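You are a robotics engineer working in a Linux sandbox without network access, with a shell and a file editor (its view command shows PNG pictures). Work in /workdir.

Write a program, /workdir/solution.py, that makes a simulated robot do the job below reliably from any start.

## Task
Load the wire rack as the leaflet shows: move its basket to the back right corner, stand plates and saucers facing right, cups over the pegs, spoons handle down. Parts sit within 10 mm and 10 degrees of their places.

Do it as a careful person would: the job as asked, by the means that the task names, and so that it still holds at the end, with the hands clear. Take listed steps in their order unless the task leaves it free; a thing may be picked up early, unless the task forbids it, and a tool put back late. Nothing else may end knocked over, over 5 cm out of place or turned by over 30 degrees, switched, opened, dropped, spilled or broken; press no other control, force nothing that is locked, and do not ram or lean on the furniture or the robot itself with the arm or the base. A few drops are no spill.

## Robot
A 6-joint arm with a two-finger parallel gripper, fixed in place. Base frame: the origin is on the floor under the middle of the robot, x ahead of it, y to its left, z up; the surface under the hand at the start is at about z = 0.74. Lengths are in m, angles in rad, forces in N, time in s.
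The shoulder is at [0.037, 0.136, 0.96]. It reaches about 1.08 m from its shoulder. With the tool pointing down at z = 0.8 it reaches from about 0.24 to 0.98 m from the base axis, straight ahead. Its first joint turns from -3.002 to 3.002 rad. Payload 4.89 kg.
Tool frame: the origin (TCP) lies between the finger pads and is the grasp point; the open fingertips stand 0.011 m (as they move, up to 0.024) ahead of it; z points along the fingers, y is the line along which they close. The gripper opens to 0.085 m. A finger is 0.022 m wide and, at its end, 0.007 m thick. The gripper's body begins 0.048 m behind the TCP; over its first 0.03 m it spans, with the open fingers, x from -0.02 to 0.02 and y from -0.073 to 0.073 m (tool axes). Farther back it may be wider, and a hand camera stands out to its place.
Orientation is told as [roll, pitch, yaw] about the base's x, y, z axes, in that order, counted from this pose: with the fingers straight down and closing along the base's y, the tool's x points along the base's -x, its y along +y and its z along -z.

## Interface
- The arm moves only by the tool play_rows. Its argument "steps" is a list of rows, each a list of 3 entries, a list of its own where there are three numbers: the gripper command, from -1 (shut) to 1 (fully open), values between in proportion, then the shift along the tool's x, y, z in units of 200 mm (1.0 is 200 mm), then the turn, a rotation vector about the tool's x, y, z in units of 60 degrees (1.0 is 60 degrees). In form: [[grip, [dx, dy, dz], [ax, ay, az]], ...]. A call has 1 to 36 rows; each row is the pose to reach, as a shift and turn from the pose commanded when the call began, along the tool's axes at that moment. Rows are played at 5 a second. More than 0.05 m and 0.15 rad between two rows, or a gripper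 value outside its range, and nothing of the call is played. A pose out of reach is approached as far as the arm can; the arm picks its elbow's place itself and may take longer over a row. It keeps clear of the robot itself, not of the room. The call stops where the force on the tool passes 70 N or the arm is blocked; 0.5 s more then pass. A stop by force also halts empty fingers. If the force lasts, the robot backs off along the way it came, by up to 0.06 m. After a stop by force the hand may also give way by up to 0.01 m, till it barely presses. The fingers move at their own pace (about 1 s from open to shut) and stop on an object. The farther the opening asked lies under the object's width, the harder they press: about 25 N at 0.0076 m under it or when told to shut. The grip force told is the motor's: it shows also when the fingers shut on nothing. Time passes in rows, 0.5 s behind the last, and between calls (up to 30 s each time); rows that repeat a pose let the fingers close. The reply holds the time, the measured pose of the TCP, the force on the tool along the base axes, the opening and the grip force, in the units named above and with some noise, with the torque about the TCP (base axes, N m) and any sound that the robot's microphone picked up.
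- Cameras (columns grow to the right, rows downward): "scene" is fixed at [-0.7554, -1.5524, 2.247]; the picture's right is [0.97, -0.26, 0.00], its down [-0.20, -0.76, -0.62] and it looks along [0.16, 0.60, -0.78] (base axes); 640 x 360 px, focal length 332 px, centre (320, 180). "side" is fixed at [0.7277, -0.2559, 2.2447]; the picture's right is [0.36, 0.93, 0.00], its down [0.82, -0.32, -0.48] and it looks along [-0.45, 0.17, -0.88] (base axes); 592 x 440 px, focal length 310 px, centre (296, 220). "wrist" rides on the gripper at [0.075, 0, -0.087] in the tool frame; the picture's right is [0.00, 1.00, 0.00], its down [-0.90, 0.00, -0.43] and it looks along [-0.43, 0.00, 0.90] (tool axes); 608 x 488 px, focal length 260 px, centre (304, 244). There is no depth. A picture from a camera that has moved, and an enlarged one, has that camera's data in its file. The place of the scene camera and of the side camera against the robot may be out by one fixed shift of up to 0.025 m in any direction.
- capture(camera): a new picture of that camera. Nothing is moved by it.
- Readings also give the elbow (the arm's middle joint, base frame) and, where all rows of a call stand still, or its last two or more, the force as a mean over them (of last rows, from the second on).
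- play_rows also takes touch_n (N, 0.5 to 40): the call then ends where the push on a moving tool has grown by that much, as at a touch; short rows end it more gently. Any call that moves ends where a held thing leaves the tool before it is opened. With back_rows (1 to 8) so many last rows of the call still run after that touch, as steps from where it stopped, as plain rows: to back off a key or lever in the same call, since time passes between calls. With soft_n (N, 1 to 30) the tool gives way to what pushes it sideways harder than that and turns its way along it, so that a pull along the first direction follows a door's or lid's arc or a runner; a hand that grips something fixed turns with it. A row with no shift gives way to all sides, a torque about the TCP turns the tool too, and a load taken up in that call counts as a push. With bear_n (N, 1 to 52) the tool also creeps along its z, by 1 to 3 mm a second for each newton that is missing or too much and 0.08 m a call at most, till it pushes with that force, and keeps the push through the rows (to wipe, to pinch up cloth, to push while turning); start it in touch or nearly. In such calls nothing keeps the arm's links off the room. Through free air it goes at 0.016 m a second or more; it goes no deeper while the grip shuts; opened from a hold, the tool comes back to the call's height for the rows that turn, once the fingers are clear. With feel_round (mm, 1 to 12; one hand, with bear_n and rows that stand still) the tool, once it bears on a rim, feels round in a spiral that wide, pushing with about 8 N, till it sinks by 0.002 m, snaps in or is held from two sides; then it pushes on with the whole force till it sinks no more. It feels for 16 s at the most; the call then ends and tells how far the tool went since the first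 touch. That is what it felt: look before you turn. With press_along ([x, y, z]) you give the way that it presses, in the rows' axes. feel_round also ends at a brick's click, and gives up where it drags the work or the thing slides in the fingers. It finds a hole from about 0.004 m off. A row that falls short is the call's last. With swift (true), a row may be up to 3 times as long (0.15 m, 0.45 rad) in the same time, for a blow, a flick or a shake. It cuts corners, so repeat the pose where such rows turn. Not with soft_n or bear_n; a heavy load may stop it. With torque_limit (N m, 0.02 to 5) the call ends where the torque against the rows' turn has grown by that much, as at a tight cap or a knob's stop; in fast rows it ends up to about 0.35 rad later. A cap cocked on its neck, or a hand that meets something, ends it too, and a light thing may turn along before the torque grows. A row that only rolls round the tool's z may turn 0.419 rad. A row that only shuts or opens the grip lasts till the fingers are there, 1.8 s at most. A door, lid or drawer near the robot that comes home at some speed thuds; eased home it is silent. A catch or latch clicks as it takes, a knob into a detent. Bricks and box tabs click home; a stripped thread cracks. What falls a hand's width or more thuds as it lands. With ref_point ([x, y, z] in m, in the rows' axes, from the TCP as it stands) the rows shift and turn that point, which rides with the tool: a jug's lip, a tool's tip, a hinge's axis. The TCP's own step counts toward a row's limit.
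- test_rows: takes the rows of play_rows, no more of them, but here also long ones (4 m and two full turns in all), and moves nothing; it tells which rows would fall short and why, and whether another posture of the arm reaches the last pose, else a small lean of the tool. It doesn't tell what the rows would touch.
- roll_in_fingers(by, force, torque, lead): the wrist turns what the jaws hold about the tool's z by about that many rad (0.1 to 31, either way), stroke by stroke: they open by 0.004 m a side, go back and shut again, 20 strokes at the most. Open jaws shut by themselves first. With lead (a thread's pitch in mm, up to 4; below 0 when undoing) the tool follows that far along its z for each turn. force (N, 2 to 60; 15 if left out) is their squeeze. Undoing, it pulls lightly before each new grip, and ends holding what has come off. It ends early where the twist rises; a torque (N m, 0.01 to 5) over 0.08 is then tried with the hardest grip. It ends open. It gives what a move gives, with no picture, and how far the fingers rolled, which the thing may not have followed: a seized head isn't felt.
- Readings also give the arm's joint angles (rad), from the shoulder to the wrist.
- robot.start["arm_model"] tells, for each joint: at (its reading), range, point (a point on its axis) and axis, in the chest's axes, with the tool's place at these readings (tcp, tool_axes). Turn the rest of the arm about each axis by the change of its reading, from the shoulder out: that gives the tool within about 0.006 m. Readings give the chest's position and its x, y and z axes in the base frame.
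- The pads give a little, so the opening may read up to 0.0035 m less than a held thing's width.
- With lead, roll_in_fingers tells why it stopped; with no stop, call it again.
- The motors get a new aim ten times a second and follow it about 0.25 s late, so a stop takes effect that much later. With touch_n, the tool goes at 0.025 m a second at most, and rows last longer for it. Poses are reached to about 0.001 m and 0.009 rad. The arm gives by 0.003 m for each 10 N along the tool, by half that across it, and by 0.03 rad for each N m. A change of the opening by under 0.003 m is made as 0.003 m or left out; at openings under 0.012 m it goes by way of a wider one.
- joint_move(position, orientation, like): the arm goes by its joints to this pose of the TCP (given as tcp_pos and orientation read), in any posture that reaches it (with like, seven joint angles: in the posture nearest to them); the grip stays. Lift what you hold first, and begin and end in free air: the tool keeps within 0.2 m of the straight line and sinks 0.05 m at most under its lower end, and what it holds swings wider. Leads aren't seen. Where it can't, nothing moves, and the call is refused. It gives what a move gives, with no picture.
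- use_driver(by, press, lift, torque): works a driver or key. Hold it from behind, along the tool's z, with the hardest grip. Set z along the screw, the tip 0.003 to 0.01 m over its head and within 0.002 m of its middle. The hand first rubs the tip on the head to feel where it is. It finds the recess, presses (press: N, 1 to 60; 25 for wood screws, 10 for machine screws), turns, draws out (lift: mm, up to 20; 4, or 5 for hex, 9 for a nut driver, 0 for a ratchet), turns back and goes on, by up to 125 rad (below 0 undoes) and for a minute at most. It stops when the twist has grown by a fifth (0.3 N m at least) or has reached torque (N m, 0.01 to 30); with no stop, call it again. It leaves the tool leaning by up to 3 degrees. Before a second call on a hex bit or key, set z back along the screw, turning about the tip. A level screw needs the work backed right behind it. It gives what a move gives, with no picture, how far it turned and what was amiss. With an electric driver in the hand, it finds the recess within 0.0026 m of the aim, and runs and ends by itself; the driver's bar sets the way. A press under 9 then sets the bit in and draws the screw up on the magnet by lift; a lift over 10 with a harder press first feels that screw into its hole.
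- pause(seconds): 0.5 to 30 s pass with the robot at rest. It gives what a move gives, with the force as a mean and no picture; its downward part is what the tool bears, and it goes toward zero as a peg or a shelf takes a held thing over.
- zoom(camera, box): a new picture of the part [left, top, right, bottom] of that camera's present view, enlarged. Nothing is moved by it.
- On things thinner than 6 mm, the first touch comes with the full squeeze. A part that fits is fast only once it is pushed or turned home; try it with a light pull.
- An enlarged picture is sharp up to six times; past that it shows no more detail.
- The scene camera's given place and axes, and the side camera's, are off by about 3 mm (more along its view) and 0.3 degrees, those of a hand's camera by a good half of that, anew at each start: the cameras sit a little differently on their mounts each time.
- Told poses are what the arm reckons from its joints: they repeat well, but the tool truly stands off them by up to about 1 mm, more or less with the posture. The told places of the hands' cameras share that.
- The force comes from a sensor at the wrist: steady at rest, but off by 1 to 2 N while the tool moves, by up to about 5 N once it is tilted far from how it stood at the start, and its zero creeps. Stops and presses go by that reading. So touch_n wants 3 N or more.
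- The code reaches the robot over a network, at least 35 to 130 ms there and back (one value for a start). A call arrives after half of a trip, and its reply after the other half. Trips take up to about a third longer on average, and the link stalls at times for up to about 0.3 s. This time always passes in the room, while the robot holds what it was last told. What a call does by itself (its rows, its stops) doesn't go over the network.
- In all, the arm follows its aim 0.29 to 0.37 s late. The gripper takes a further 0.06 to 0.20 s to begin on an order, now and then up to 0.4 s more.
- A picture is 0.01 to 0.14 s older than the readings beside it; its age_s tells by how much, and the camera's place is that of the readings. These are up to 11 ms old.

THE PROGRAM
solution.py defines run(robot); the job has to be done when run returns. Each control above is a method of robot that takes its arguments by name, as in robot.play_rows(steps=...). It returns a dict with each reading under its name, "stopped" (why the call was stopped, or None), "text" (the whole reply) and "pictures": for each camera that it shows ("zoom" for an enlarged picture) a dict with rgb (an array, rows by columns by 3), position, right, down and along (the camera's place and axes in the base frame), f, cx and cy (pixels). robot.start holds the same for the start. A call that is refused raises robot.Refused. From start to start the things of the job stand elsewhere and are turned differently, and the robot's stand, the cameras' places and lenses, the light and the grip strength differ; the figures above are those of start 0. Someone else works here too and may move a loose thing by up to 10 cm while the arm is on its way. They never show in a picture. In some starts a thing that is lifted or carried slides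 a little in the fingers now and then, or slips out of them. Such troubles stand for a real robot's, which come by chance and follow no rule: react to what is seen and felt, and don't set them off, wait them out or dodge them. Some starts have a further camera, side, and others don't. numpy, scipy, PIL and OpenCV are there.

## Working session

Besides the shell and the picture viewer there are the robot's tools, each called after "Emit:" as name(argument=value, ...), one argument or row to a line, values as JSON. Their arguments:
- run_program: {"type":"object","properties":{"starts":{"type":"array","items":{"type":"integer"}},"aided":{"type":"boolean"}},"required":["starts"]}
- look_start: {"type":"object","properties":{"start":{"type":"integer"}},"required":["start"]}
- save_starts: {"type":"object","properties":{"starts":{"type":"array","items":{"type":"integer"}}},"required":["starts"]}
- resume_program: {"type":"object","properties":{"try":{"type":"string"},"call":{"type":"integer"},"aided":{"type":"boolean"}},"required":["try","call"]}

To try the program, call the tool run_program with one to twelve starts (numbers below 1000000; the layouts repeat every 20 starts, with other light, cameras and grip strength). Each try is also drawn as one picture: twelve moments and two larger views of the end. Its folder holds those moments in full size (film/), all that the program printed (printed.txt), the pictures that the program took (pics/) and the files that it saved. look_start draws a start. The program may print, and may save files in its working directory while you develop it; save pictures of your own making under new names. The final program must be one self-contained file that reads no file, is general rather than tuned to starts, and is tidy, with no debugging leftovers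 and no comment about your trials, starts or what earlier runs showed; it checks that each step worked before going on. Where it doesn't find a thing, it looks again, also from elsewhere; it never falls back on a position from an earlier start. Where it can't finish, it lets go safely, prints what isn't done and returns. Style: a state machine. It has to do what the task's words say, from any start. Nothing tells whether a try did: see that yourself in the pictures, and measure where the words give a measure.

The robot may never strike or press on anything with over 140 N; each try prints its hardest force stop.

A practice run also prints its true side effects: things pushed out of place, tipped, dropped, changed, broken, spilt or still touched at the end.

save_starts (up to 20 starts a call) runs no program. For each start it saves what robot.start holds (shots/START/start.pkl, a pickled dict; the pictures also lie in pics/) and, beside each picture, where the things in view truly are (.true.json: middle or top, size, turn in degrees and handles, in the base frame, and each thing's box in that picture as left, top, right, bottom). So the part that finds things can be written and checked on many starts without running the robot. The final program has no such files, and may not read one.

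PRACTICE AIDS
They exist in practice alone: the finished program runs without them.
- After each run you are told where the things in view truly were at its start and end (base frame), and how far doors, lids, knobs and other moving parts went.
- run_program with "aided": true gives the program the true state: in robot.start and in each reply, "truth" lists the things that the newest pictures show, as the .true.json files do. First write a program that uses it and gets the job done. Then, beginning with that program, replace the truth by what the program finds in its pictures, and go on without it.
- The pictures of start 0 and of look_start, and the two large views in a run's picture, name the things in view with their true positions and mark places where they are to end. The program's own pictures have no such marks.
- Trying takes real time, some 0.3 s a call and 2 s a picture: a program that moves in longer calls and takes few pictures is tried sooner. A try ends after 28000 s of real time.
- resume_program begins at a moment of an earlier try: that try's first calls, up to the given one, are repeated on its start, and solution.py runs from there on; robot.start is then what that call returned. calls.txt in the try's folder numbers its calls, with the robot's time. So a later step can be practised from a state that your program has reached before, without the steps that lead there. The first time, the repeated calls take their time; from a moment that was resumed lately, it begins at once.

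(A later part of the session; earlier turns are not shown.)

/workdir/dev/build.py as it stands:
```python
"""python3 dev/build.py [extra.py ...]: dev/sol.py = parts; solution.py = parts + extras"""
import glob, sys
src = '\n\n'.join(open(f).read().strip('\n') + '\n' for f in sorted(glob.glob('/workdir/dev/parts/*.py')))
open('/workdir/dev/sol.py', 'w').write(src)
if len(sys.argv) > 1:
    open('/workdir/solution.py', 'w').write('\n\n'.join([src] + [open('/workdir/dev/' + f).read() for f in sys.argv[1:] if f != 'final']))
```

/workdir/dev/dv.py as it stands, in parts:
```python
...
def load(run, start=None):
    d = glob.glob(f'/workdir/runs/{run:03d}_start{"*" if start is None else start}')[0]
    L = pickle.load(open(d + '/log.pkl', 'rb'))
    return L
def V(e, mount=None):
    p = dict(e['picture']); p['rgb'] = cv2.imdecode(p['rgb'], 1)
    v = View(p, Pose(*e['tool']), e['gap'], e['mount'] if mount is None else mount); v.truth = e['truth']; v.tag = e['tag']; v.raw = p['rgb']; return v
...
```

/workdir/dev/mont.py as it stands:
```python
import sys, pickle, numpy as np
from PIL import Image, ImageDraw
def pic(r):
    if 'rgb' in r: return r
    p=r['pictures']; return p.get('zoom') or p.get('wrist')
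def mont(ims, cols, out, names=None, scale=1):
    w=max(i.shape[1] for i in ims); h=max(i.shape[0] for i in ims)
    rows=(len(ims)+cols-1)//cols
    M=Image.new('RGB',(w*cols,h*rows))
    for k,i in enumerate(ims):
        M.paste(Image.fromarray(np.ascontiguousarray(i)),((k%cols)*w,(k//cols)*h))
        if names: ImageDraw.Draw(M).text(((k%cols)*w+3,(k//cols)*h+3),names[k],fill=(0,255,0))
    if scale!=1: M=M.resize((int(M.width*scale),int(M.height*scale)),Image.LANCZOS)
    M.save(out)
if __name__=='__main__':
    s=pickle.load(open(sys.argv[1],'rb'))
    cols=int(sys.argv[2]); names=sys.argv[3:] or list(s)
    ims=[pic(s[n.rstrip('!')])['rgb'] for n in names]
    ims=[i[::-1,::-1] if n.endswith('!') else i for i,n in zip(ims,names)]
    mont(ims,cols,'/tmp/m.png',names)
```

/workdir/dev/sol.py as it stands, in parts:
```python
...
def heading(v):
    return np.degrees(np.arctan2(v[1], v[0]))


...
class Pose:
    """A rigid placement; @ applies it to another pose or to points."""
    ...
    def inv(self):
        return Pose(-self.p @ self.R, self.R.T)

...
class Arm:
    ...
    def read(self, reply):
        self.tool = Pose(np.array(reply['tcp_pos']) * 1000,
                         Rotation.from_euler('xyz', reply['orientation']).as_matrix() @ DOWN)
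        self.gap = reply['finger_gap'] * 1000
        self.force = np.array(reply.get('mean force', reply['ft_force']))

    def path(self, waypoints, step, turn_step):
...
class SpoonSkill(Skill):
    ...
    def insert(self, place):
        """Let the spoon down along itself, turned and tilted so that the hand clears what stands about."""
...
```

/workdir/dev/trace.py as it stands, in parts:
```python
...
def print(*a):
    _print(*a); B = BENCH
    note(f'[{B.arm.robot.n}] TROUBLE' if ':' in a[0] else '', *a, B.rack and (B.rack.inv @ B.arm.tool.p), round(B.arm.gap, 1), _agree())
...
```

Emit:
run_program(
  starts=[7,1,12,2],
  aided=true,
)

```text
start 7: the program ran to its end; ended at 1046 s after 644 calls; force stops 0; side effects: none; picture: runs/020_start7/film.png
truly, at the start (base frame, m): slotted basket middle [0.58, 0.142, 0.844], turned -90.0 degrees; tea plate middle [0.608, 0.346, 0.845], turned -90.0 degrees; tea plate middle [0.608, 0.484, 0.845], turned -90.0 degrees; tea plate middle [0.608, 0.381, 0.845], turned -90.0 degrees; small saucer middle [0.608, 0.309, 0.835], turned -90.0 degrees; small saucer middle [0.608, 0.447, 0.835], turned -90.0 degrees; small saucer middle [0.608, 0.412, 0.835], turned -90.0 degrees; demitasse cup middle [0.668, -0.18, 0.792], turned -90.0 degrees; coffee spoon middle [0.552, -0.152, 0.773], turned 0.0 degrees; demitasse cup middle [0.668, -0.28, 0.792], turned -90.0 degrees; coffee spoon middle [0.551, -0.205, 0.773], turned 0.0 degrees; demitasse cup middle [0.756, -0.18, 0.792], turned -90.0 degrees; coffee spoon middle [0.551, -0.258, 0.773], turned 0.0 degrees; demitasse cup middle [0.756, -0.28, 0.792], turned -90.0 degrees; coffee spoon middle [0.551, -0.311, 0.773], turned 0.0 degrees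; small wire rack middle [0.635, 0.085, 0.814], turned -90.0 degrees
truly, at the end (base frame, m): slotted basket middle [0.741, -0.002, 0.844], turned -90.0 degrees; tea plate middle [0.58, 0.231, 0.859], turned -90.0 degrees; tea plate middle [0.58, 0.169, 0.859], turned -88.0 degrees; tea plate middle [0.58, 0.199, 0.859], turned -87.0 degrees; small saucer middle [0.58, 0.136, 0.849], turned -101.0 degrees; small saucer middle [0.58, 0.073, 0.849], turned -92.0 degrees; small saucer middle [0.58, 0.104, 0.849], turned -95.0 degrees; demitasse cup middle [0.724, 0.211, 0.812], turned -180.0 degrees; coffee spoon middle [0.745, 0.066, 0.852], turned 0.0 degrees; demitasse cup middle [0.643, -0.041, 0.812], turned -28.0 degrees; coffee spoon middle [0.745, -0.067, 0.852], turned 0.0 degrees; demitasse cup middle [0.724, 0.121, 0.812], turned 45.0 degrees; coffee spoon middle [0.745, 0.027, 0.852], turned 1.0 degrees; demitasse cup middle [0.552, -0.042, 0.812], turned -45.0 degrees; coffee spoon middle [0.745, -0.029, 0.852], turned 0.0 degrees; small wire rack middle [0.635, 0.085, 0.814], turned -90.0 degrees
The rack is loaded.

start 1: the program ran to its end; ended at 1184 s after 768 calls; force stops 0; side effects: none; picture: runs/020_start1/film.png
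truly, at the start (base frame, m): slotted basket middle [0.53, 0.142, 0.844], turned -90.0 degrees; tea plate middle [0.558, 0.346, 0.845], turned -90.0 degrees; tea plate middle [0.558, 0.484, 0.845], turned -90.0 degrees; tea plate middle [0.558, 0.381, 0.845], turned -90.0 degrees; small saucer middle [0.558, 0.309, 0.835], turned -90.0 degrees; small saucer middle [0.558, 0.447, 0.835], turned -90.0 degrees; small saucer middle [0.558, 0.412, 0.835], turned -90.0 degrees; demitasse cup middle [0.618, -0.18, 0.792], turned -90.0 degrees; coffee spoon middle [0.502, -0.152, 0.773], turned 0.0 degrees; demitasse cup middle [0.618, -0.28, 0.792], turned -90.0 degrees; coffee spoon middle [0.501, -0.205, 0.773], turned 0.0 degrees; demitasse cup middle [0.706, -0.18, 0.792], turned -90.0 degrees; coffee spoon middle [0.501, -0.258, 0.773], turned 0.0 degrees; demitasse cup middle [0.706, -0.28, 0.792], turned -90.0 degrees; coffee spoon middle [0.501, -0.311, 0.773], turned 0.0 degrees; small wire rack middle [0.585, 0.085, 0.814], turned -90.0 degrees
truly, at the end (base frame, m): slotted basket middle [0.69, 0.0, 0.844], turned -90.0 degrees; tea plate middle [0.53, 0.231, 0.86], turned -91.0 degrees; tea plate middle [0.53, 0.168, 0.859], turned -85.0 degrees; tea plate middle [0.53, 0.2, 0.86], turned -91.0 degrees; small saucer middle [0.53, 0.135, 0.849], turned -93.0 degrees; small saucer middle [0.53, 0.074, 0.849], turned -85.0 degrees; small saucer middle [0.53, 0.104, 0.849], turned -94.0 degrees; demitasse cup middle [0.673, 0.211, 0.812], turned -180.0 degrees; coffee spoon middle [0.695, 0.065, 0.852], turned 0.0 degrees; demitasse cup middle [0.592, -0.042, 0.812], turned -30.0 degrees; coffee spoon middle [0.694, -0.067, 0.852], turned 0.0 degrees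; demitasse cup middle [0.673, 0.121, 0.812], turned -105.0 degrees; coffee spoon middle [0.695, 0.027, 0.852], turned 0.0 degrees; demitasse cup middle [0.503, -0.041, 0.812], turned 135.0 degrees; coffee spoon middle [0.698, -0.028, 0.851], turned -4.0 degrees; small wire rack middle [0.585, 0.085, 0.814], turned -90.0 degrees
spoon 3: there is no room for the hand
spoon 3: there is no room for the hand
The rack is loaded.

start 12: the program ran to its end; ended at 1213 s after 754 calls; force stops 0; side effects: none; picture: runs/020_start12/film.png
truly, at the start (base frame, m): slotted basket middle [0.53, 0.192, 0.844], turned -90.0 degrees; tea plate middle [0.558, 0.396, 0.845], turned -90.0 degrees; tea plate middle [0.558, 0.534, 0.845], turned -90.0 degrees; tea plate middle [0.558, 0.431, 0.845], turned -90.0 degrees; small saucer middle [0.558, 0.359, 0.835], turned -90.0 degrees; small saucer middle [0.558, 0.497, 0.835], turned -90.0 degrees; small saucer middle [0.558, 0.462, 0.835], turned -90.0 degrees; demitasse cup middle [0.618, -0.13, 0.792], turned -90.0 degrees; coffee spoon middle [0.502, -0.102, 0.773], turned 0.0 degrees; demitasse cup middle [0.618, -0.23, 0.792], turned -90.0 degrees; coffee spoon middle [0.501, -0.155, 0.773], turned 0.0 degrees; demitasse cup middle [0.706, -0.13, 0.792], turned -90.0 degrees; coffee spoon middle [0.501, -0.208, 0.773], turned 0.0 degrees; demitasse cup middle [0.706, -0.23, 0.792], turned -90.0 degrees; coffee spoon middle [0.501, -0.261, 0.773], turned 0.0 degrees; small wire rack middle [0.585, 0.135, 0.814], turned -90.0 degrees
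truly, at the end (base frame, m): slotted basket middle [0.691, 0.05, 0.844], turned -89.0 degrees; tea plate middle [0.53, 0.281, 0.86], turned -98.0 degrees; tea plate middle [0.53, 0.219, 0.859], turned -89.0 degrees; tea plate middle [0.53, 0.25, 0.859], turned -89.0 degrees; small saucer middle [0.53, 0.185, 0.849], turned -97.0 degrees; small saucer middle [0.53, 0.123, 0.849], turned -87.0 degrees; small saucer middle [0.53, 0.155, 0.849], turned -98.0 degrees; demitasse cup middle [0.672, 0.261, 0.812], turned 0.0 degrees; coffee spoon middle [0.694, 0.114, 0.852], turned 1.0 degrees; demitasse cup middle [0.594, 0.008, 0.812], turned 165.0 degrees; coffee spoon middle [0.697, -0.019, 0.852], turned 1.0 degrees; demitasse cup middle [0.673, 0.171, 0.812], turned -105.0 degrees; coffee spoon middle [0.695, 0.077, 0.852], turned 2.0 degrees; demitasse cup middle [0.502, 0.009, 0.812], turned -44.0 degrees; coffee spoon middle [0.696, 0.018, 0.852], turned 2.0 degrees; small wire rack middle [0.585, 0.135, 0.814], turned -90.0 degrees
spoon 4: it slipped out of the fingers
The rack is loaded.

start 2: the program ran to its end; ended at 1388 s after 866 calls; force stops 0; side effects: none; picture: runs/020_start2/film.png
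truly, at the start (base frame, m): slotted basket middle [0.63, 0.092, 0.844], turned -90.0 degrees; tea plate middle [0.658, 0.296, 0.845], turned -90.0 degrees; tea plate middle [0.658, 0.434, 0.845], turned -90.0 degrees; tea plate middle [0.658, 0.331, 0.845], turned -90.0 degrees; small saucer middle [0.658, 0.259, 0.835], turned -90.0 degrees; small saucer middle [0.658, 0.397, 0.835], turned -90.0 degrees; demitasse cup middle [0.718, -0.23, 0.792], turned -90.0 degrees; coffee spoon middle [0.602, -0.202, 0.773], turned 0.0 degrees; demitasse cup middle [0.718, -0.33, 0.792], turned -90.0 degrees; coffee spoon middle [0.602, -0.255, 0.773], turned 0.0 degrees; demitasse cup middle [0.806, -0.23, 0.792], turned -90.0 degrees; coffee spoon middle [0.602, -0.308, 0.773], turned 0.0 degrees; demitasse cup middle [0.806, -0.33, 0.792], turned -90.0 degrees; coffee spoon middle [0.602, -0.361, 0.773], turned 0.0 degrees
truly, at the end (base frame, m): slotted basket middle [0.793, -0.05, 0.844], turned -94.0 degrees; tea plate middle [0.63, 0.181, 0.86], turned -90.0 degrees; tea plate middle [0.63, 0.119, 0.86], turned -87.0 degrees; tea plate middle [0.63, 0.15, 0.86], turned -88.0 degrees; small saucer middle [0.63, 0.085, 0.848], turned -95.0 degrees; small saucer middle [0.63, 0.024, 0.849], turned -93.0 degrees; small saucer middle [0.63, 0.054, 0.849], turned -94.0 degrees; demitasse cup middle [0.774, 0.161, 0.812], turned 135.0 degrees; coffee spoon middle [0.794, -0.116, 0.852], turned -4.0 degrees; demitasse cup middle [0.692, -0.092, 0.812], turned -16.0 degrees; coffee spoon middle [0.802, 0.015, 0.852], turned -5.0 degrees; demitasse cup middle [0.774, 0.072, 0.812], turned -104.0 degrees; coffee spoon middle [0.799, -0.02, 0.852], turned -2.0 degrees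; demitasse cup middle [0.602, -0.092, 0.812], turned -45.0 degrees; coffee spoon middle [0.796, -0.079, 0.852], turned -3.0 degrees; small wire rack middle [0.685, 0.035, 0.814], turned -90.0 degrees
Not done: spoon 1
```

```bash
cd /workdir; for s in 2; do echo == $s; grep -v -E "^  rack|touch|felt|^      " runs/020_start$s/log.txt | cut -c1-160 | awk 'NR<8 || /basket|spoon|TROUBLE|took 6|took 7/'; done
```

```text
== 2
survey [687.9  34.7 761.3] -0.09 [-2.7  0.2 -0.7 -0.1  0.2  0.1] [0.54, 0.45, 0.38]
[15] basket find 1 [-57.8  57.8  82. ] y-0.2 t0.0 | T[-58  57  83] y-90 t0 [0.65, 0.46, 0.39, 0.16]
  [22] took 11.6 yaw-0 [-57.9  57.4  82.1] y-0.1 t0.0 | T[-58  57  83] y-90 t0 [0.91]
  hand [102.9 -85.  249. ] y-0.2 t1.3 | T[104 -85 250] y-90 t0 [0.88, 0.9, 0.71, 0.75]
[39] basket exam GOOD [102.5 -84.8  82. ] y-0.0 t0.0 | T[102 -84  83] y-90 t0 [0.61, 0.92, 0.92]
[43] plate 1 find 3 [-30.1 261.   82.8] l15.3 y-90 | T[-30 261  84] y-90 t74 [0.51, 0.63, 0.57]
  [51] took 4.1 yaw-0 [-30.2 261.2  82.4] l15.7 y-90 | T[-30 261  84] y-90 t74 [0.89]
[355] basket exam GOOD [102.3 -84.9  82. ] y0.0 t0.0 | T[102 -85  83] y-90 t0 [0.44, 0.94, 0.94]
[357] spoon 1 find 3 [ -86.4 -290.    10.8] y0 | T[ -85 -290   12] y0 t0 [0.99, 0.26, 0.21, 0.97, 0.28, 1.0]
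  [365] took 6.9 yaw-0 [ -86.6 -290.3   10.8] y0 | T[ -85 -291   13] y1 t0 [1.0]
[380] spoon 1 exam bad [108.8 -22.   87.3] lean[ 11. -12.] f-175 | T[109 -22  89] y-48 t80 [0.83, 0.81, 0.49, 0.77]
[383] basket exam GOOD [102.6 -84.9  82. ] y-0.3 t0.0 | T[103 -85  83] y-90 t0 [0.47, 0.88, 0.88]
  [388] took 6.9 yaw-90 [105.3 -21.8  87. ] lean[ -0. -12.] f-180 | T[104 -22  90] y-90 t90 []
[407] spoon 1 exam GOOD [108.7 -18.5  89.4] lean[ 5. -0.] f0 | T[109 -19  91] y0 t95 [0.92, 0.9, 0.61, 0.78]
[410] basket exam GOOD [103.  -84.7  82. ] y-1.4 t0.0 | T[103 -85  83] y-91 t0 [0.43, 0.88, 0.88]
[412] spoon 4 find 3 [ -86.1 -236.7   10.8] y0 | T[ -85 -237   12] y0 t0 [0.25, 1.0, 0.97, 0.31, 0.32, 0.93]
  [423] took 7.1 yaw6 [ -86.6 -236.8   10.8] y-0 | T[ -85 -237   12] y0 t0 [1.0]
[438] spoon 4 exam bad [ 109.2 -147.9   87. ] lean[10. 12.] f179 | T[ 109 -148   89] y47 t79 [0.92, 0.89, 0.56, 0.75]
[441] basket exam GOOD [103.1 -84.7  82. ] y-1.3 t0.0 | T[103 -85  83] y-91 t0 [0.49, 0.86, 0.85]
  [446] took 6.9 yaw-90 [ 104.  -148.1   86.8] lean[-0. 12.] f-180 | T[ 104 -148   90] y90 t90 []
[465] spoon 4 exam GOOD [ 106.1 -150.3   89.5] lean[ 4. -0.] f-1 | T[ 106 -151   91] y-1 t94 [0.96, 0.87, 0.89, 0.74]
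[468] basket exam GOOD [103.4 -84.6  82.1] y-1.2 t0.0 | T[104 -85  83] y-91 t0 [0.46, 0.86, 0.85]
[470] spoon 2 find 2 [ -86.  -342.9   10.8] y0 | T[ -85 -343   12] y0 t0 [0.19, 1.0, 0.99, 0.25, 0.23, 0.22]
  [478] took 6.9 yaw0 [ -86.3 -342.8   10.8] y-0 | T[ -85 -342   12] y0 t0 [1.0]
[493] spoon 2 exam bad [110.5 -55.9  87.6] lean[ 10. -11.] f174 | T[110 -56  89] y-46 t78 [0.82, 0.79, 0.59, 0.68]
[496] basket exam GOOD [103.1 -84.6  82. ] y-1.3 t0.0 | T[103 -85  83] y-91 t0 [0.46, 0.82, 0.82]
  [501] took 7.1 yaw-90 [106.1 -55.4  87.6] lean[  0. -11.] f180 | T[106 -56  91] y-93 t90 []
[520] spoon 2 exam GOOD [110.3 -55.6  89.7] lean[7. 0.] f-1 | T[111 -56  91] y-1 t97 [0.84, 0.51, 0.55, 0.64]
[523] basket exam GOOD [105.4 -86.   82. ] y-3.6 t0.0 | T[105 -86  83] y-94 t0 [0.46, 0.81, 0.81]
[525] spoon 3 find 1 [ -86.  -395.5   10.8] y0 | T[ -85 -396   12] y0 t0 [0.97, 0.19, 0.22, 0.31]
  [533] took 6.9 yaw0 [ -86.2 -396.    10.8] y0 | T[ -85 -396   12] y0 t1 [1.0]
[548] spoon 3 exam bad [ 109.8 -115.1   87.4] lean[12. 10.] f177 | T[ 111 -115   89] y40 t79 [0.87, 0.86, 0.58, 0.68]
[551] basket exam GOOD [105.5 -85.8  82. ] y-3.5 t0.0 | T[105 -86  83] y-94 t0 [0.44, 0.75, 0.75]
  [556] took 6.9 yaw-90 [ 106.3 -115.1   87. ] lean[ 0. 10.] f180 | T[ 106 -115   91] y91 t90 []
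[575] spoon 3 exam GOOD [ 108.2 -114.1   89.6] lean[ 3. -0.] f-2 | T[ 108 -114   91] y-3 t94 [0.83, 0.49, 0.48, 0.69]
[578] basket exam GOOD [105.4 -85.4  82.1] y-3.7 t0.0 | T[105 -85  83] y-94 t0 [0.44, 0.77, 0.77]
[636] spoon 1 exam bad [113.3 -19.7  89.5] lean[ 6. -1.] f-2 | T[114 -20  91] y-4 t96 [0.42, 0.79, 0.93, 0.92, 0.61, 0.76]
[639] basket exam GOOD [105.5 -85.2  82.1] y-3.6 t0.0 | T[105 -85  83] y-94 t0 [0.46, 0.78, 0.77]
  [644] took 6.9 yaw90 [107.2 -19.7  88.9] lean[ 0. -1.] f-0 | T[107 -20  91] y-153 t90 []
[663] spoon 1 exam bad [114.  -20.4  89.8] lean[ 4. -1.] f-3 | T[114 -21  91] y-4 t94 [0.86, 0.87, 0.45, 0.74]
[666] basket exam GOOD [105.4 -85.1  82. ] y-3.7 t0.0 | T[105 -85  83] y-94 t0 [0.46, 0.77, 0.77]
  [671] took 6.9 yaw90 [107.2 -20.4  89.5] lean[ 0. -1.] f-0 | T[108 -20  91] y165 t90 []
[690] spoon 1 exam bad [113.3 -19.7  89.8] lean[ 4. -0.] f-4 | T[114 -19  91] y-4 t94 [0.92, 0.81, 0.87, 0.76]
[693] basket exam GOOD [105.3 -85.1  82. ] y-3.6 t0.0 | T[105 -85  83] y-94 t0 [0.44, 0.79, 0.78]
  [698] took 6.9 yaw90 [107.1 -19.9  89.5] lean[ 0. -0.] f-0 | T[108 -20  91] y174 t89 []
[717] spoon 1 exam bad [113.8 -19.3  89.8] lean[ 3. -1.] f-3 | T[114 -20  91] y-4 t93 [0.87, 0.8, 0.5, 0.78]
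[720] basket exam GOOD [105.3 -85.2  82.1] y-3.6 t0.0 | T[105 -85  83] y-94 t0 [0.45, 0.77, 0.78]
  [725] took 6.9 yaw90 [107.1 -19.7  89.5] lean[ 0. -1.] f-0 | T[108 -20  91] y177 t89 []
[744] spoon 1 exam bad [113.  -20.9  89.9] lean[ 3. -0.] f-3 | T[114 -21  91] y-4 t93 [0.88, 0.87, 0.77, 0.78]
[747] basket exam GOOD [105.5 -85.2  82. ] y-3.6 t0.0 | T[105 -85  83] y-94 t0 [0.44, 0.76, 0.76]
  [752] took 6.9 yaw90 [107.3 -20.9  89.7] lean[ 0. -0.] f-0 | T[108 -20  91] y-177 t89 []
[771] spoon 1 exam bad [113.1 -18.8  89.8] lean[ 5. -0.] f-2 | T[114 -19  91] y-4 t94 [0.85, 0.86, 0.88, 0.76]
[774] basket exam GOOD [105.9 -85.2  82.1] y-3.6 t0.0 | T[106 -85  83] y-94 t0 [0.44, 0.74, 0.75]
  [779] took 6.9 yaw90 [107.7 -18.9  89.4] lean[ 0. -0.] f-0 | T[109 -19  91] y167 t90 []
[798] spoon 1 exam bad [113.8 -19.8  89.9] lean[ 4. -1.] f-3 | T[115 -20  91] y-5 t94 [0.84, 0.83, 0.84, 0.78]
[801] basket exam GOOD [105.4 -85.   82.1] y-3.6 t0.0 | T[105 -85  83] y-94 t0 [0.46, 0.76, 0.75]
[853] spoon 4 exam GOOD [ 105.4 -150.9   89.6] lean[ 4. -1.] f-4 | T[ 106 -151   91] y-4 t94 [0.93, 0.89, 0.87, 0.76]
[859] spoon 2 exam GOOD [110.1 -54.2  89.8] lean[ 7. -1.] f-2 | T[111 -55  91] y-2 t97 [0.89, 0.53, 0.55, 0.64]
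[865] spoon 3 exam GOOD [ 107.3 -113.9   89.6] lean[ 4. -1.] f-3 | T[ 108 -114   91] y-3 t94 [0.83, 0.83, 0.4, 0.65]
[866] TROUBLE Not done: spoon 1 [ 72.  -20.1 328.1] 32.1 []
```

```bash
cd /workdir && for s in 7; do echo == $s; grep -v -E "^  rack|touch|felt|^      " runs/020_start$s/log.txt | cut -c1-160 | awk 'NR<8 || /basket|spoon|TROUBLE|took 6|took 7|bad/'; done
```

```text
== 7
survey [637.3  85.5 761.5] 0.02 [-0.5 -0.5  1.6  0.1 -0.  -0. ] [0.56, 0.48, 0.37]
[15] basket find 1 [-57.7  58.3  82. ] y0.0 t0.0 | T[-57  57  83] y-90 t0 [0.5, 0.38, 0.18, 0.46]
  [22] took 11.6 yaw0 [-57.9  57.7  82.1] y-0.0 t0.0 | T[-57  57  83] y-90 t0 [0.94]
  hand [103.5 -84.8 249.2] y-0.4 t1.0 | T[104 -85 250] y-90 t0 [0.8, 0.79, 0.51, 0.73]
[39] basket exam GOOD [102.1 -85.5  82.2] y0.2 t0.0 | T[103 -87  83] y-90 t0 [0.6, 0.94, 0.93]
[43] plate 1 find 3 [-30.  261.2  83.1] l15.4 y-90 | T[-29 261  84] y-90 t74 [0.53, 0.56, 0.63]
  [51] took 4.1 yaw0 [-30.4 261.5  82.9] l15.8 y-90 | T[-29 261  84] y-90 t74 [0.86]
[355] basket exam GOOD [102.3 -85.3  82. ] y0.2 t0.0 | T[103 -87  83] y-90 t0 [0.47, 0.91, 0.9]
[357] spoon 1 find 4 [ -86.5 -236.6   10.8] y0 | T[ -85 -238   12] y0 t0 [1.0, 0.94, 0.94, 0.91, 0.29, 0.28]
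  [367] took 7.1 yaw5 [ -86.8 -236.2   10.8] y-0 | T[ -86 -238   12] y0 t0 [1.0]
[382] spoon 1 exam bad [109.6 -15.7  87.4] lean[9. 9.] f-169 | T[110 -17  89] y42 t78 [0.89, 0.92, 0.92, 0.8]
[385] basket exam GOOD [102.4 -85.5  82. ] y-0.2 t0.0 | T[103 -87  83] y-90 t0 [0.43, 0.93, 0.93]
  [390] took 6.8 yaw-90 [105.1 -16.6  87.4] lean[0. 9.] f-180 | T[104 -17  91] y87 t90 []
[411] spoon 1 exam GOOD [107.  -17.6  89.4] lean[ 4. -0.] f-0 | T[108 -19  91] y0 t94 [0.86, 0.87, 0.86, 0.76]
[414] basket exam GOOD [102.6 -85.4  82.1] y-0.1 t0.0 | T[103 -86  83] y-90 t0 [0.45, 0.91, 0.91]
[416] spoon 4 find 3 [ -86.4 -289.5   10.8] y0 | T[ -85 -290   12] y0 t0 [1.0, 0.17, 0.97, 0.28, 1.0, 0.31]
  [424] took 6.8 yaw-0 [ -86.9 -289.5   10.8] y0 | T[ -85 -289   12] y-1 t0 [1.0]
[439] spoon 4 exam bad [ 109.  -149.2   87.7] lean[ 9. 12.] f167 | T[ 110 -150   89] y49 t83 [0.8, 0.46, 0.49, 0.75]
[442] basket exam GOOD [102.5 -85.3  82. ] y-0.0 t0.0 | T[102 -87  83] y-90 t0 [0.44, 0.91, 0.91]
  [447] took 6.8 yaw-90 [ 104.8 -148.8   87.5] lean[ 0. 12.] f-180 | T[ 104 -150   90] y90 t90 []
[466] spoon 4 exam GOOD [ 106.5 -151.2   89.8] lean[4. 0.] f1 | T[ 107 -153   91] y0 t95 [0.81, 0.48, 0.42, 0.76]
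[469] basket exam GOOD [102.5 -85.3  82.1] y0.1 t0.0 | T[104 -87  83] y-90 t0 [0.42, 0.9, 0.9]
[471] spoon 2 find 2 [ -86.4 -342.9   10.8] y-0 | T[ -85 -344   12] y0 t0 [1.0, 0.17, 0.96, 0.23, 0.28, 0.33]
  [479] took 6.8 yaw-0 [ -86.5 -342.7   10.8] y-0 | T[ -86 -343   12] y-1 t0 [1.0]
[494] spoon 2 exam bad [109.9 -57.6  88.2] lean[ 10. -10.] f178 | T[110 -58  89] y-43 t79 [0.82, 0.42, 0.56, 0.68]
[497] basket exam GOOD [102.7 -85.3  82. ] y0.1 t0.0 | T[104 -86  83] y-90 t0 [0.43, 0.84, 0.83]
  [502] took 6.8 yaw-90 [105.1 -57.1  88.1] lean[  0. -10.] f-180 | T[104 -58  91] y-89 t90 []
[521] spoon 2 exam GOOD [107.1 -58.2  90. ] lean[3. 0.] f0 | T[108 -58  91] y1 t94 [0.88, 0.48, 0.48, 0.67]
[524] basket exam GOOD [102.8 -86.2  82.1] y0.1 t0.0 | T[104 -88  83] y-90 t0 [0.42, 0.81, 0.81]
[526] spoon 3 find 1 [ -86.2 -395.9   10.8] y0 | T[ -86 -397   12] y0 t0 [0.94, 0.23, 0.29, 0.3]
  [534] took 6.8 yaw-0 [ -86.5 -395.7   10.8] y0 | T[ -85 -397   12] y0 t0 [1.0]
[549] spoon 3 exam bad [ 110.  -110.5   88. ] lean[10.  6.] f-165 | T[ 110 -112   90] y33 t79 [0.85, 0.78, 0.48, 0.68]
[552] basket exam GOOD [102.7 -86.1  82. ] y0.1 t0.0 | T[104 -88  83] y-90 t0 [0.45, 0.83, 0.83]
  [557] took 6.8 yaw-90 [ 105.1 -111.4   88. ] lean[0. 6.] f-180 | T[ 105 -113   91] y92 t90 []
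[576] spoon 3 exam GOOD [ 106.1 -113.6   89.7] lean[ 6. -0.] f1 | T[ 108 -115   91] y0 t95 [0.85, 0.5, 0.53, 0.66]
[579] basket exam GOOD [102.7 -86.   82.1] y0.1 t0.0 | T[104 -88  83] y-90 t0 [0.44, 0.81, 0.81]
[631] spoon 1 exam GOOD [106.9 -18.2  89.8] lean[ 3. -0.] f-0 | T[108 -20  91] y0 t94 [0.86, 0.52, 0.54, 0.74]
[637] spoon 4 exam GOOD [ 106.7 -151.9   89.8] lean[5. 0.] f1 | T[ 108 -153   91] y0 t95 [0.87, 0.46, 0.83, 0.7]
[643] spoon 2 exam GOOD [106.8 -58.1  89.8] lean[3. 0.] f1 | T[108 -59  91] y1 t94 [0.48, 0.83, 0.46, 0.62]
```

```bash
cd /workdir && awk '/^\[383\]/,/^\[410\]/' runs/020_start2/log.txt | grep -v "^  rack" | cut -c1-170;  awk '/^\[496\]/,/^\[523\]/' runs/020_start2/log.txt | grep -v "^  rack"| cut -c1-170
```

```text
[383] basket exam GOOD [102.6 -84.9  82. ] y-0.3 t0.0 | T[103 -85  83] y-90 t0 [0.47, 0.88, 0.88]
      [384] travel [105.7 -42.2 182.6] 48.0 [-0.1  0.3  0.5] B T[103 -85  83] y-90 t0 S T[109 -22  89] y-48 t80
      [385] reach [105.6 -42.1 182.7] 48.0 [-0.8  0.1  0.5] B T[103 -85  83] y-90 t0 S T[109 -22  89] y-48 t80
      [387] feel [104.5 -35.7 148.1] 48.0 [-0.1 -0.3  0.3] B T[103 -85  83] y-90 t0 S T[109 -22  89] y-48 t80
      [388] close [104.5 -35.8 148.3] 6.9 [-0.5 -0.1  0.6] B T[104 -85  83] y-91 t0 S T[104 -22  90] y-90 t90
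  [388] took 6.9 yaw-90 [105.3 -21.8  87. ] lean[ -0. -12.] f-180 | T[104 -22  90] y-90 t90 []
      [389] lift [105.  -37.2 177.7] 7.1 [-0.4  0.1 -0.7] B T[104 -85  83] y-91 t0 S T[105 -23 120] y-90 t90
      [390] stand [104.7 -19.4 183.9] 7.1 [-0.9 -0.2 -0.2] B T[104 -85  83] y-91 t0 S T[104 -18 124] y-27 t90
      [391] stand [101.8 -18.5 182.5] 7.1 [-0.5 -0.1 -0.1] B T[104 -85  83] y-91 t0 S T[102 -20 123] y150 t90
      [393] feel [109.8 -17.8 160.3] 7.1 [-0.6 -0.4  0.3] B T[104 -85  83] y-91 t0 S T[106 -19 101] y1 t93
      [394] feel [109.7 -18.1 150.9] 7.1 [-0.1 -1.   0.6] B T[104 -85  83] y-91 t0 S T[106 -19  91] y0 t93
    touch [ 0.5 -0.2 -6.6] [-0.1 -1.   0.6]
      [396] feel [110.1 -18.1 150.9] 7.1 [ 0.  -0.2  0.2] B T[104 -85  83] y-91 t0 S T[106 -19  91] y0 t93
    touch [ 0.1 -0.2 -6.6] [ 0.  -0.2  0.2]
    felt [ 0.1 -0.1  0.4]
      [398] seat [110.1 -18.1 150.9] 7.1 [-0.2 -0.5  0.3] B T[104 -85  83] y-91 t0 S T[107 -19  91] y0 t93
      [399] release [110.1 -18.2 150.9] 32.1 [ 0.  -0.6 -0.1] B T[104 -85  83] y-91 t0 S T[109 -19  91] y0 t95
      [400] stand [110.  -17.8 185.3] 32.1 [-0.1 -0.4 -0.5] B T[104 -85  83] y-91 t0 S T[109 -19  91] y0 t95
      [401] travel [109.8 -18.  212.6] 32.1 [ 0.  -0.7 -0.3] B T[104 -85  83] y-91 t0 S T[109 -19  91] y0 t95
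[407] spoon 1 exam GOOD [108.7 -18.5  89.4] lean[ 5. -0.] f0 | T[109 -19  91] y0 t95 [0.92, 0.9, 0.61, 0.78]
      [408] travel [138.6 -86.  213.9] 32.1 [-0.7  0.   0.4] B T[104 -85  83] y-91 t0 S T[109 -19  91] y0 t95
[410] basket exam GOOD [103.  -84.7  82. ] y-1.4 t0.0 | T[103 -85  83] y-91 t0 [0.43, 0.88, 0.88]
[496] basket exam GOOD [103.1 -84.6  82. ] y-1.3 t0.0 | T[103 -85  83] y-91 t0 [0.46, 0.82, 0.82]
      [497] travel [106.8 -69.4 184.7] 48.0 [ 0.   0.2 -0.3] B T[103 -85  83] y-91 t0 S T[110 -56  89] y-46 t78
      [498] reach [106.3 -70.4 183.6] 48.0 [-0.4  0.1  0. ] B T[103 -85  83] y-91 t0 S T[110 -56  89] y-46 t78
      [500] feel [105.9 -62.2 149.5] 48.0 [-0.5 -0.1  0.3] B T[103 -85  83] y-91 t0 S T[110 -56  89] y-46 t78
      [501] close [105.9 -62.3 149.8] 7.1 [-0.6  0.1  0.5] B T[105 -85  83] y-94 t0 S T[106 -56  91] y-93 t90
  [501] took 7.1 yaw-90 [106.1 -55.4  87.6] lean[  0. -11.] f180 | T[106 -56  91] y-93 t90 []
      [502] lift [105.8 -67.1 179.6] 7.1 [-0.9 -0.1 -0.5] B T[105 -86  83] y-94 t0 S T[106 -61 120] y-92 t90
      [503] stand [105.7 -50.9 183.2] 7.1 [-0.8  0.1 -0.4] B T[105 -86  83] y-94 t0 S T[106 -57 124] y142 t91
      [504] stand [101.6 -62.1 182.7] 6.9 [-0.5  0.2 -0.8] B T[105 -86  83] y-94 t0 S T[101 -56 123] y-65 t91
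      [506] feel [110.4 -62.6 159.8] 6.9 [-0.7 -0.2 -0.4] B T[105 -86  83] y-94 t0 S T[107 -57 100] y-8 t94
      [507] feel [110.6 -62.4 150.4] 6.9 [-0.4 -0.2  0.6] B T[105 -86  83] y-94 t0 S T[107 -57  91] y-8 t94
    touch [-0.2  0.2 -6.6] [-0.4 -0.2  0.6]
      [509] feel [110.4 -62.3 150.4] 6.9 [-0.1 -0.9  0.7] B T[105 -86  83] y-94 t0 S T[107 -56  91] y-8 t94
    touch [-0.   0.1 -6.6] [-0.1 -0.9  0.7]
    felt [ 0.4 -0.9  0.8]
      [511] seat [110.4 -62.3 150.4] 6.9 [-0.2 -0.7  0. ] B T[105 -86  83] y-94 t0 S T[107 -56  91] y-8 t94
      [512] release [110.2 -62.4 150.3] 32.1 [-0.4 -0.7 -0.1] B T[105 -86  83] y-94 t0 S T[111 -56  91] y-1 t97
      [513] stand [110.4 -62.3 184.9] 32.1 [-0.3 -0.4 -0.9] B T[105 -86  83] y-94 t0 S T[111 -56  91] y-1 t97
      [514] travel [110.  -62.3 212.3] 32.1 [-0.6 -0.6 -0.5] B T[105 -86  83] y-94 t0 S T[111 -56  91] y-1 t97
[520] spoon 2 exam GOOD [110.3 -55.6  89.7] lean[7. 0.] f-1 | T[111 -56  91] y-1 t97 [0.84, 0.51, 0.55, 0.64]
      [521] travel [139.9 -85.5 212.8] 32.1 [-0.7 -0.5 -0.3] B T[105 -86  83] y-94 t0 S T[111 -56  91] y-1 t97
[523] basket exam GOOD [105.4 -86.   82. ] y-3.6 t0.0 | T[105 -86  83] y-94 t0 [0.46, 0.81, 0.81]
```

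```bash
cd /workdir && for s in 1 12; do echo == $s; grep -v -E "^  rack|touch|felt|^      " runs/020_start$s/log.txt | cut -c1-140 | awk '/basket|spoon|TROUBLE|took 6|took 7|bad/' | grep -v find; done
```

```text
== 1
[39] basket exam GOOD [101.3 -85.   82. ] y-0.0 t0.0 | T[102 -84  81] y-90 t0 [0.61, 0.95, 0.95]
[355] basket exam GOOD [101.5 -84.9  82. ] y-0.0 t0.0 | T[102 -85  81] y-90 t0 [0.45, 0.92, 0.92]
  [365] took 7.3 yaw6 [ -86.4 -236.7   10.8] y-0 | T[ -86 -237   10] y0 t0 [1.0]
[380] spoon 1 exam bad [107.8 -16.1  87. ] lean[ 9. 13.] f-163 | T[108 -16  87] y54 t76 [0.86, 0.88, 0.7, 0.77]
[383] basket exam GOOD [101.6 -85.   82. ] y-0.1 t0.0 | T[102 -85  81] y-90 t0 [0.44, 0.9, 0.9]
  [388] took 6.8 yaw-90 [104.2 -17.2  87.2] lean[ 0. 13.] f-180 | T[104 -17  88] y90 t90 []
[407] spoon 1 exam GOOD [105.6 -19.2  89.1] lean[ 4. -0.] f-1 | T[107 -20  89] y1 t94 [0.86, 0.83, 0.87, 0.78]
[410] basket exam GOOD [101.7 -84.8  82. ] y-0.2 t0.0 | T[102 -85  81] y-90 t0 [0.45, 0.94, 0.94]
  [420] took 6.5 yaw-0 [ -86.8 -289.8   10.8] y-0 | T[ -86 -290   10] y0 t1 [1.0]
[435] spoon 4 exam bad [ 108.6 -150.2   87.6] lean[11. -0.] f-180 | T[ 109 -151   88] y-1 t79 [0.86, 0.6, 0.57, 0.73]
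[438] basket exam GOOD [101.7 -84.7  82. ] y0.0 t0.0 | T[102 -85  81] y-90 t0 [0.46, 0.86, 0.86]
  [443] took 6.8 yaw-90 [ 104.1 -150.4   87.4] lean[ 0. -0.] f-180 | T[ 105 -151   89] y64 t90 []
[464] spoon 4 exam GOOD [ 105.  -150.5   89.4] lean[ 4. -0.] f0 | T[ 107 -151   89] y0 t94 [0.87, 0.89, 0.88, 0.71]
[467] basket exam GOOD [101.8 -84.8  82.1] y0.0 t0.0 | T[102 -85  81] y-90 t0 [0.42, 0.88, 0.88]
  [477] took 6.5 yaw0 [ -86.5 -342.7   10.8] y-0 | T[ -86 -343   10] y0 t1 [1.0]
[492] spoon 2 exam bad [108.7 -58.3  87.6] lean[ 9. -8.] f174 | T[109 -59  87] y-39 t78 [0.83, 0.58, 0.67, 0.7]
[495] basket exam GOOD [101.7 -84.8  82. ] y-0.1 t0.0 | T[102 -85  81] y-90 t0 [0.44, 0.83, 0.84]
  [500] took 6.8 yaw-90 [104.2 -57.7  87.6] lean[ 0. -8.] f-180 | T[104 -58  89] y-92 t90 []
[519] spoon 2 exam GOOD [105.4 -57.4  90.1] lean[3. 0.] f-0 | T[107 -58  89] y-1 t94 [0.82, 0.72, 0.68, 0.68]
[522] basket exam GOOD [101.5 -85.1  82. ] y-0.1 t0.0 | T[102 -85  81] y-90 t0 [0.44, 0.86, 0.85]
  [532] took 6.8 yaw0 [ -86.9 -395.6   10.8] y-0 | T[ -86 -396   10] y0 t0 [1.0]
[547] spoon 3 exam bad [ 100.6 -109.6   86.8] lean[  6. -10.] f-99 | T[ 107 -115   87] y-55 t90 [0.64, 0.61, 0.55, 0.69]
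[550] basket exam GOOD [101.9 -85.   82. ] y-0.0 t0.0 | T[102 -85  81] y-90 t0 [0.44, 0.85, 0.85]
[550] TROUBLE spoon 3: there is no room for the hand [139.2 -85.  214. ] 10.9 []
[563] spoon 3 exam bad [  98.2 -114.5   87.8] lean[-3. -6.] f-66 | T[ 107 -115   87] y-55 t90 [0.6, 0.57, 0.63, 0.65, 0.61, 0.68]
[566] basket exam GOOD [101.8 -85.1  82. ] y0.0 t0.0 | T[102 -85  81] y-90 t0 [0.46, 0.86, 0.86]
[566] TROUBLE spoon 3: there is no room for the hand [138.6 -84.4 214.3] 10.9 []
[579] spoon 3 exam bad [  92.9 -113.9   89.8] lean[  8. -13.] f-36 | T[ 107 -115   87] y-55 t90 [0.58, 0.52, 0.63, 0.55, 0.64, 0.64]
[582] basket exam GOOD [101.7 -85.2  82.1] y-0.0 t0.0 | T[102 -85  81] y-90 t0 [0.42, 0.85, 0.85]
  [587] took 6.8 yaw80 [  98.7 -116.3   88.4] lean[ -2. -12.] f-10 | T[  99 -116   88] y-98 t89 []
[606] spoon 3 exam GOOD [ 105.1 -112.3   89.2] lean[ 5. -1.] f0 | T[ 110 -113   88] y-4 t82 [0.85, 0.8, 0.8, 0.61]
[609] basket exam GOOD [102.  -85.   82.1] y-0.0 t0.0 | T[102 -84  81] y-90 t0 [0.42, 0.8, 0.8]
[661] spoon 1 exam GOOD [106.5 -19.7  89.7] lean[3. 0.] f-1 | T[107 -19  89] y0 t94 [0.87, 0.81, 0.52, 0.76]
[673] spoon 4 exam bad [  93.4 -150.4   88.9] lean[-8. -0.] f2 | T[  94 -150   88] y-179 t82 [0.72, 0.65, 0.86, 0.86, 0.7, 0.64]
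[676] basket exam GOOD [102.  -85.2  82. ] y-0.1 t0.0 | T[102 -85  81] y-90 t0 [0.44, 0.82, 0.82]
  [681] took 6.8 yaw90 [  99.5 -150.4   88.9] lean[ 0. -0.] f-0 | T[ 100 -151   89] y-180 t90 []
[700] spoon 4 exam GOOD [ 106.2 -151.6   89.6] lean[ 3. -0.] f0 | T[ 106 -152   89] y0 t94 [0.85, 0.67, 0.58, 0.74]
[703] basket exam GOOD [101.9 -85.   82.1] y0.1 t0.0 | T[102 -85  81] y-90 t0 [0.44, 0.8, 0.8]
[755] spoon 1 exam GOOD [105.7 -19.6  89.7] lean[3. 0.] f-0 | T[107 -20  89] y0 t94 [0.86, 0.85, 0.61, 0.76]
[761] spoon 2 exam GOOD [105.  -56.9  90.4] lean[ 4. -0.] f-0 | T[107 -58  89] y0 t94 [0.75, 0.61, 0.64, 0.68]
[767] spoon 3 exam GOOD [ 104.1 -112.5   89.2] lean[ 6. -1.] f0 | T[ 110 -113   88] y-4 t82 [0.79, 0.73, 0.75, 0.67]
== 12
[39] basket exam GOOD [102.3 -85.2  82. ] y0.1 t0.0 | T[103 -84  82] y-90 t0 [0.62, 0.98, 0.98]
[361] basket exam GOOD [102.4 -85.1  82.1] y0.1 t0.0 | T[103 -84  82] y-90 t0 [0.43, 0.94, 0.94]
  [373] took 7.0 yaw6 [ -87.  -236.4   10.8] y-0 | T[ -85 -237   11] y1 t0 [1.0]
[388] spoon 1 exam bad [109.5 -20.7  87.3] lean[  8. -11.] f-150 | T[109 -20  89] y-48 t87 [0.92, 0.92, 0.83, 0.83]
[391] basket exam GOOD [102.2 -85.2  82. ] y-0.0 t0.0 | T[102 -84  82] y-90 t0 [0.45, 0.9, 0.91]
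  [396] took 7.0 yaw-90 [104.6 -22.   87. ] lean[  0. -11.] f180 | T[104 -20  89] y-87 t90 []
[415] spoon 1 exam GOOD [106.6 -22.2  89.5] lean[3. 0.] f-0 | T[108 -21  90] y0 t94 [0.87, 0.85, 0.83, 0.8]
[418] basket exam GOOD [102.5 -85.3  82.1] y0.1 t0.0 | T[103 -84  82] y-90 t0 [0.45, 0.91, 0.91]
  [428] took 6.7 yaw-0 [ -86.9 -289.9   10.8] y-0 | T[ -85 -289   11] y0 t0 [0.98]
[430] TROUBLE spoon 4: it slipped out of the fingers [ -67.9 -290.2   70. ] 0.0 []
[436] basket exam GOOD [102.4 -85.3  82.1] y0.0 t0.0 | T[103 -84  82] y-90 t0 [0.45, 0.92, 0.92]
  [446] took 6.7 yaw-1 [ -91.  -290.4   10.8] y-2 | T[ -89 -291   11] y0 t1 [0.98]
[461] spoon 4 exam bad [ 109.8 -147.8   87.2] lean[10. 12.] f179 | T[ 111 -147   88] y48 t79 [0.87, 0.86, 0.64, 0.8]
[464] basket exam GOOD [102.5 -85.   82.1] y0.2 t0.0 | T[104 -84  82] y-90 t0 [0.47, 0.91, 0.91]
  [469] took 6.7 yaw-90 [ 105.2 -147.9   87. ] lean[ 0. 12.] f180 | T[ 105 -146   89] y88 t90 []
[488] spoon 4 exam GOOD [ 108.2 -152.8   89.1] lean[ 7. -0.] f1 | T[ 110 -152   90] y1 t96 [0.84, 0.6, 0.86, 0.83]
[491] basket exam GOOD [102.9 -85.2  82. ] y1.5 t0.0 | T[103 -84  82] y-89 t0 [0.44, 0.88, 0.88]
  [501] took 6.7 yaw0 [ -87.1 -342.9   10.8] y-0 | T[ -85 -343   11] y1 t1 [0.95]
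[516] spoon 2 exam bad [109.5 -51.7  87.8] lean[10. -4.] f171 | T[109 -50  89] y-18 t79 [0.86, 0.88, 0.62, 0.64]
[519] basket exam GOOD [103.1 -85.1  82. ] y1.4 t0.0 | T[104 -84  82] y-89 t0 [0.46, 0.83, 0.83]
  [524] took 6.7 yaw-90 [104.8 -51.3  87.7] lean[ 0. -4.] f180 | T[105 -52  90] y-90 t90 []
[543] spoon 2 exam GOOD [106.6 -58.   89.9] lean[ 4. -0.] f1 | T[108 -57  90] y1 t94 [0.7, 0.88, 0.63, 0.63]
[546] basket exam GOOD [103.1 -85.1  82.1] y1.4 t0.0 | T[104 -84  82] y-89 t0 [0.45, 0.85, 0.85]
  [556] took 6.7 yaw0 [ -86.8 -395.5   10.8] y-0 | T[ -85 -395   11] y1 t0 [0.98]
[571] spoon 3 exam bad [ 109.1 -106.7   89.2] lean[9. 3.] f-147 | T[ 110 -105   89] y17 t81 [0.83, 0.65, 0.86, 0.66]
[574] basket exam GOOD [103.2 -84.8  82. ] y1.4 t0.0 | T[104 -84  82] y-89 t0 [0.43, 0.79, 0.79]
  [579] took 7.0 yaw-90 [ 106.3 -108.3   89.1] lean[0. 3.] f180 | T[ 106 -106   90] y88 t90 []
[598] spoon 3 exam GOOD [ 107.9 -116.2   90. ] lean[3. 0.] f1 | T[ 109 -115   90] y2 t94 [0.87, 0.86, 0.59, 0.68]
[601] basket exam GOOD [103.1 -84.8  82. ] y1.5 t0.0 | T[104 -83  82] y-89 t0 [0.43, 0.81, 0.81]
[659] spoon 1 exam bad [ 93.6 -19.6  88.5] lean[-10.   1.] f4 | T[ 95 -18  89] y168 t81 [0.7, 0.71, 0.85, 0.82, 0.75, 0.7]
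[662] basket exam GOOD [102.9 -84.8  82.1] y1.4 t0.0 | T[104 -83  82] y-89 t0 [0.45, 0.81, 0.81]
  [667] took 6.7 yaw90 [ 98.9 -19.4  88.4] lean[0. 1.] f0 | T[100 -19  90] y99 t90 []
[686] spoon 1 exam GOOD [106.1 -20.   89.7] lean[4. 0.] f1 | T[107 -19  90] y1 t95 [0.89, 0.85, 0.63, 0.8]
[689] basket exam GOOD [103.  -84.9  82. ] y1.3 t0.0 | T[103 -83  82] y-89 t0 [0.46, 0.8, 0.82]
[741] spoon 4 exam GOOD [ 108.3 -152.8   89.5] lean[6. 0.] f1 | T[ 109 -152   90] y1 t96 [0.88, 0.57, 0.61, 0.74]
[747] spoon 2 exam GOOD [106.4 -57.9  89.7] lean[4. 0.] f2 | T[107 -56  90] y2 t94 [0.9, 0.6, 0.69, 0.71]
[753] spoon 3 exam GOOD [ 107.5 -116.    89.9] lean[ 4. -0.] f1 | T[ 108 -115   90] y2 t94 [0.83, 0.86, 0.64, 0.66]
```

```bash
cd /workdir && cat > /tmp/tl.py <<'E'
import pickle,sys,glob,numpy as np
sys.path.insert(0,'/workdir/dev')
from sol import Pose,heading
run,st=map(int,sys.argv[1:3])
L=pickle.load(open(f'/workdir/runs/{run:03d}_start{st}/log.pkl','rb')); last=None
for i,e in enumerate(L):
    if 'rack' not in e or not e['truth']: continue
    r=Pose(*e['rack']); s=[]
    for t in e['truth']:
        p=r.inv@(np.array(t['centre'])*1000)
        if 'spoon' in t['name'] and p[2]>60: s.append((round(p[1]),f"({p[0]:.0f},{p[1]:.0f},{p[2]:.0f} y{t['yaw']-round(heading(r.x)):.0f} t{t['tilt']:.0f})"))
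    s=' '.join(x for _,x in sorted(s,reverse=True))
    if s and s!=last and ('follow' in e['tag']): print(i,e['n'],e['place'],s); last=s
E
python3 /tmp/tl.py 20 1; python3 /tmp/tl.py 20 12;  awk '/^\[522\]/,/^\[550\]/' runs/020_start1/log.txt | grep -v "^  rack" | cut -c1-170
```

```text
95 383 spoon 1 (108,-16,87 y54 t76)
100 410 spoon 4 (107,-20,89 y1 t94)
107 438 spoon 4 (107,-20,89 y0 t94) (109,-151,88 y-1 t79)
112 467 spoon 2 (107,-20,89 y0 t94) (107,-151,89 y0 t94)
119 495 spoon 2 (107,-20,89 y0 t94) (109,-59,87 y-39 t78) (107,-151,89 y0 t94)
124 522 spoon 3 (107,-20,89 y0 t94) (107,-58,89 y-1 t94) (107,-151,89 y0 t94)
131 550 spoon 3 (107,-20,89 y0 t94) (107,-58,89 y0 t94) (107,-115,87 y-55 t90) (107,-151,89 y0 t94)
152 609 basket (107,-20,89 y0 t94) (107,-58,89 y0 t94) (110,-113,88 y-4 t82) (94,-151,88 y-179 t82)
183 676 spoon 4 (107,-19,89 y0 t94) (107,-57,89 y0 t94) (110,-112,88 y-4 t82) (94,-150,88 y-179 t82)
188 703 basket (107,-20,89 y0 t94) (107,-58,89 y0 t94) (110,-113,88 y-4 t82) (106,-152,89 y0 t94)
95 391 spoon 1 (109,-20,89 y-48 t87)
100 418 spoon 4 (108,-21,90 y0 t94)
111 464 spoon 4 (108,-21,90 y0 t94) (111,-147,88 y48 t79)
116 491 spoon 2 (95,-21,89 y-178 t82) (110,-152,90 y1 t96)
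123 519 spoon 2 (94,-18,89 y167 t82) (109,-50,89 y-18 t79) (110,-152,90 y1 t96)
128 546 spoon 3 (95,-18,89 y167 t81) (108,-57,90 y1 t94) (110,-152,90 y1 t96)
135 574 spoon 3 (95,-18,89 y168 t81) (108,-57,90 y1 t94) (110,-105,89 y17 t81) (110,-152,90 y1 t96)
140 601 basket (94,-18,89 y168 t81) (107,-56,90 y2 t94) (109,-115,90 y2 t94) (110,-151,90 y1 t96)
168 662 spoon 1 (95,-18,89 y168 t81) (108,-56,90 y2 t94) (109,-115,90 y2 t94) (110,-151,90 y1 t96)
173 689 basket (107,-19,90 y1 t95) (108,-56,90 y2 t94) (109,-115,90 y2 t94) (110,-152,90 y1 t96)
[522] basket exam GOOD [101.5 -85.1  82. ] y-0.1 t0.0 | T[102 -85  81] y-90 t0 [0.44, 0.86, 0.85]
[524] spoon 3 find 1 [ -86.8 -395.1   10.8] y-0 | T[ -87 -396   10] y0 t0 [0.96, 0.27, 0.28]
  [532] took 6.8 yaw0 [ -86.9 -395.6   10.8] y-0 | T[ -86 -396   10] y0 t0 [1.0]
      [534] travel [  86.4 -119.4  212.6] 6.5 [-1.4  0.6  1. ] B T[102 -85  81] y-90 t0 S T[ 104 -112  193] y113 t90
      [536] insert [  86.5 -120.3  200.5] 6.5 [-2.1  0.7  1.3] B T[102 -85  81] y-90 t0 S T[ 104 -113  181] y112 t90
      [537] feel [  86.2 -120.   170. ] 6.5 [-1.4  0.2  1.4] B T[102 -85  81] y-90 t0 S T[ 104 -113  150] y112 t90
      [538] feel [  86.9 -119.3  128.2] 6.5 [-1.2  0.1  1.3] B T[102 -85  81] y-90 t0 S T[ 105 -112  108] y-130 t90
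      [539] release [  86.9 -119.3  128.2] 11.2 [-1.6  0.1  1.2] B T[103 -85  81] y-90 t1 S T[ 109 -108   90] y-28 t85
      [540] insert [  73.7 -125.   127.9] 10.9 [-1.5  0.5  0.8] B T[102 -85  81] y-90 t0 S T[ 107 -115   87] y-55 t90
[547] spoon 3 exam bad [ 100.6 -109.6   86.8] lean[  6. -10.] f-99 | T[ 107 -115   87] y-55 t90 [0.64, 0.61, 0.55, 0.69]
      [548] travel [139. -85. 214.] 10.9 [-0.2  0.7 -0. ] B T[102 -85  81] y-90 t0 S T[107 -58  89] y0 t94
[550] basket exam GOOD [101.9 -85.   82. ] y-0.0 t0.0 | T[102 -85  81] y-90 t0 [0.44, 0.85, 0.85]
```

```bash
cd /workdir && cat > /tmp/m1.py <<'E'
exec(open('/workdir/dev/dv.py').read())
rows=[]
for run,st,ns in ((20,1,(547,563,606,519)),(20,7,(439,466,549,576)),(20,12,(571,598,659,686))):
    L=load(run,st)
    for n in ns:
        es=[e for e in L if n-7<=e['n']<=n and 'examine' in e['tag'] and e['picture']['f']>900][-3:]
        rows.append(np.hstack([cv2.resize(V(e).raw[44:444,104:504],(210,210),interpolation=cv2.INTER_AREA) for e in es]))
im=np.vstack([np.hstack(rows[i:i+2]) for i in range(0,len(rows),2)])
cv2.imwrite('/tmp/m1.png',im[...,::-1])
E
python3 /tmp/m1.py
```

```text
(no output)
```

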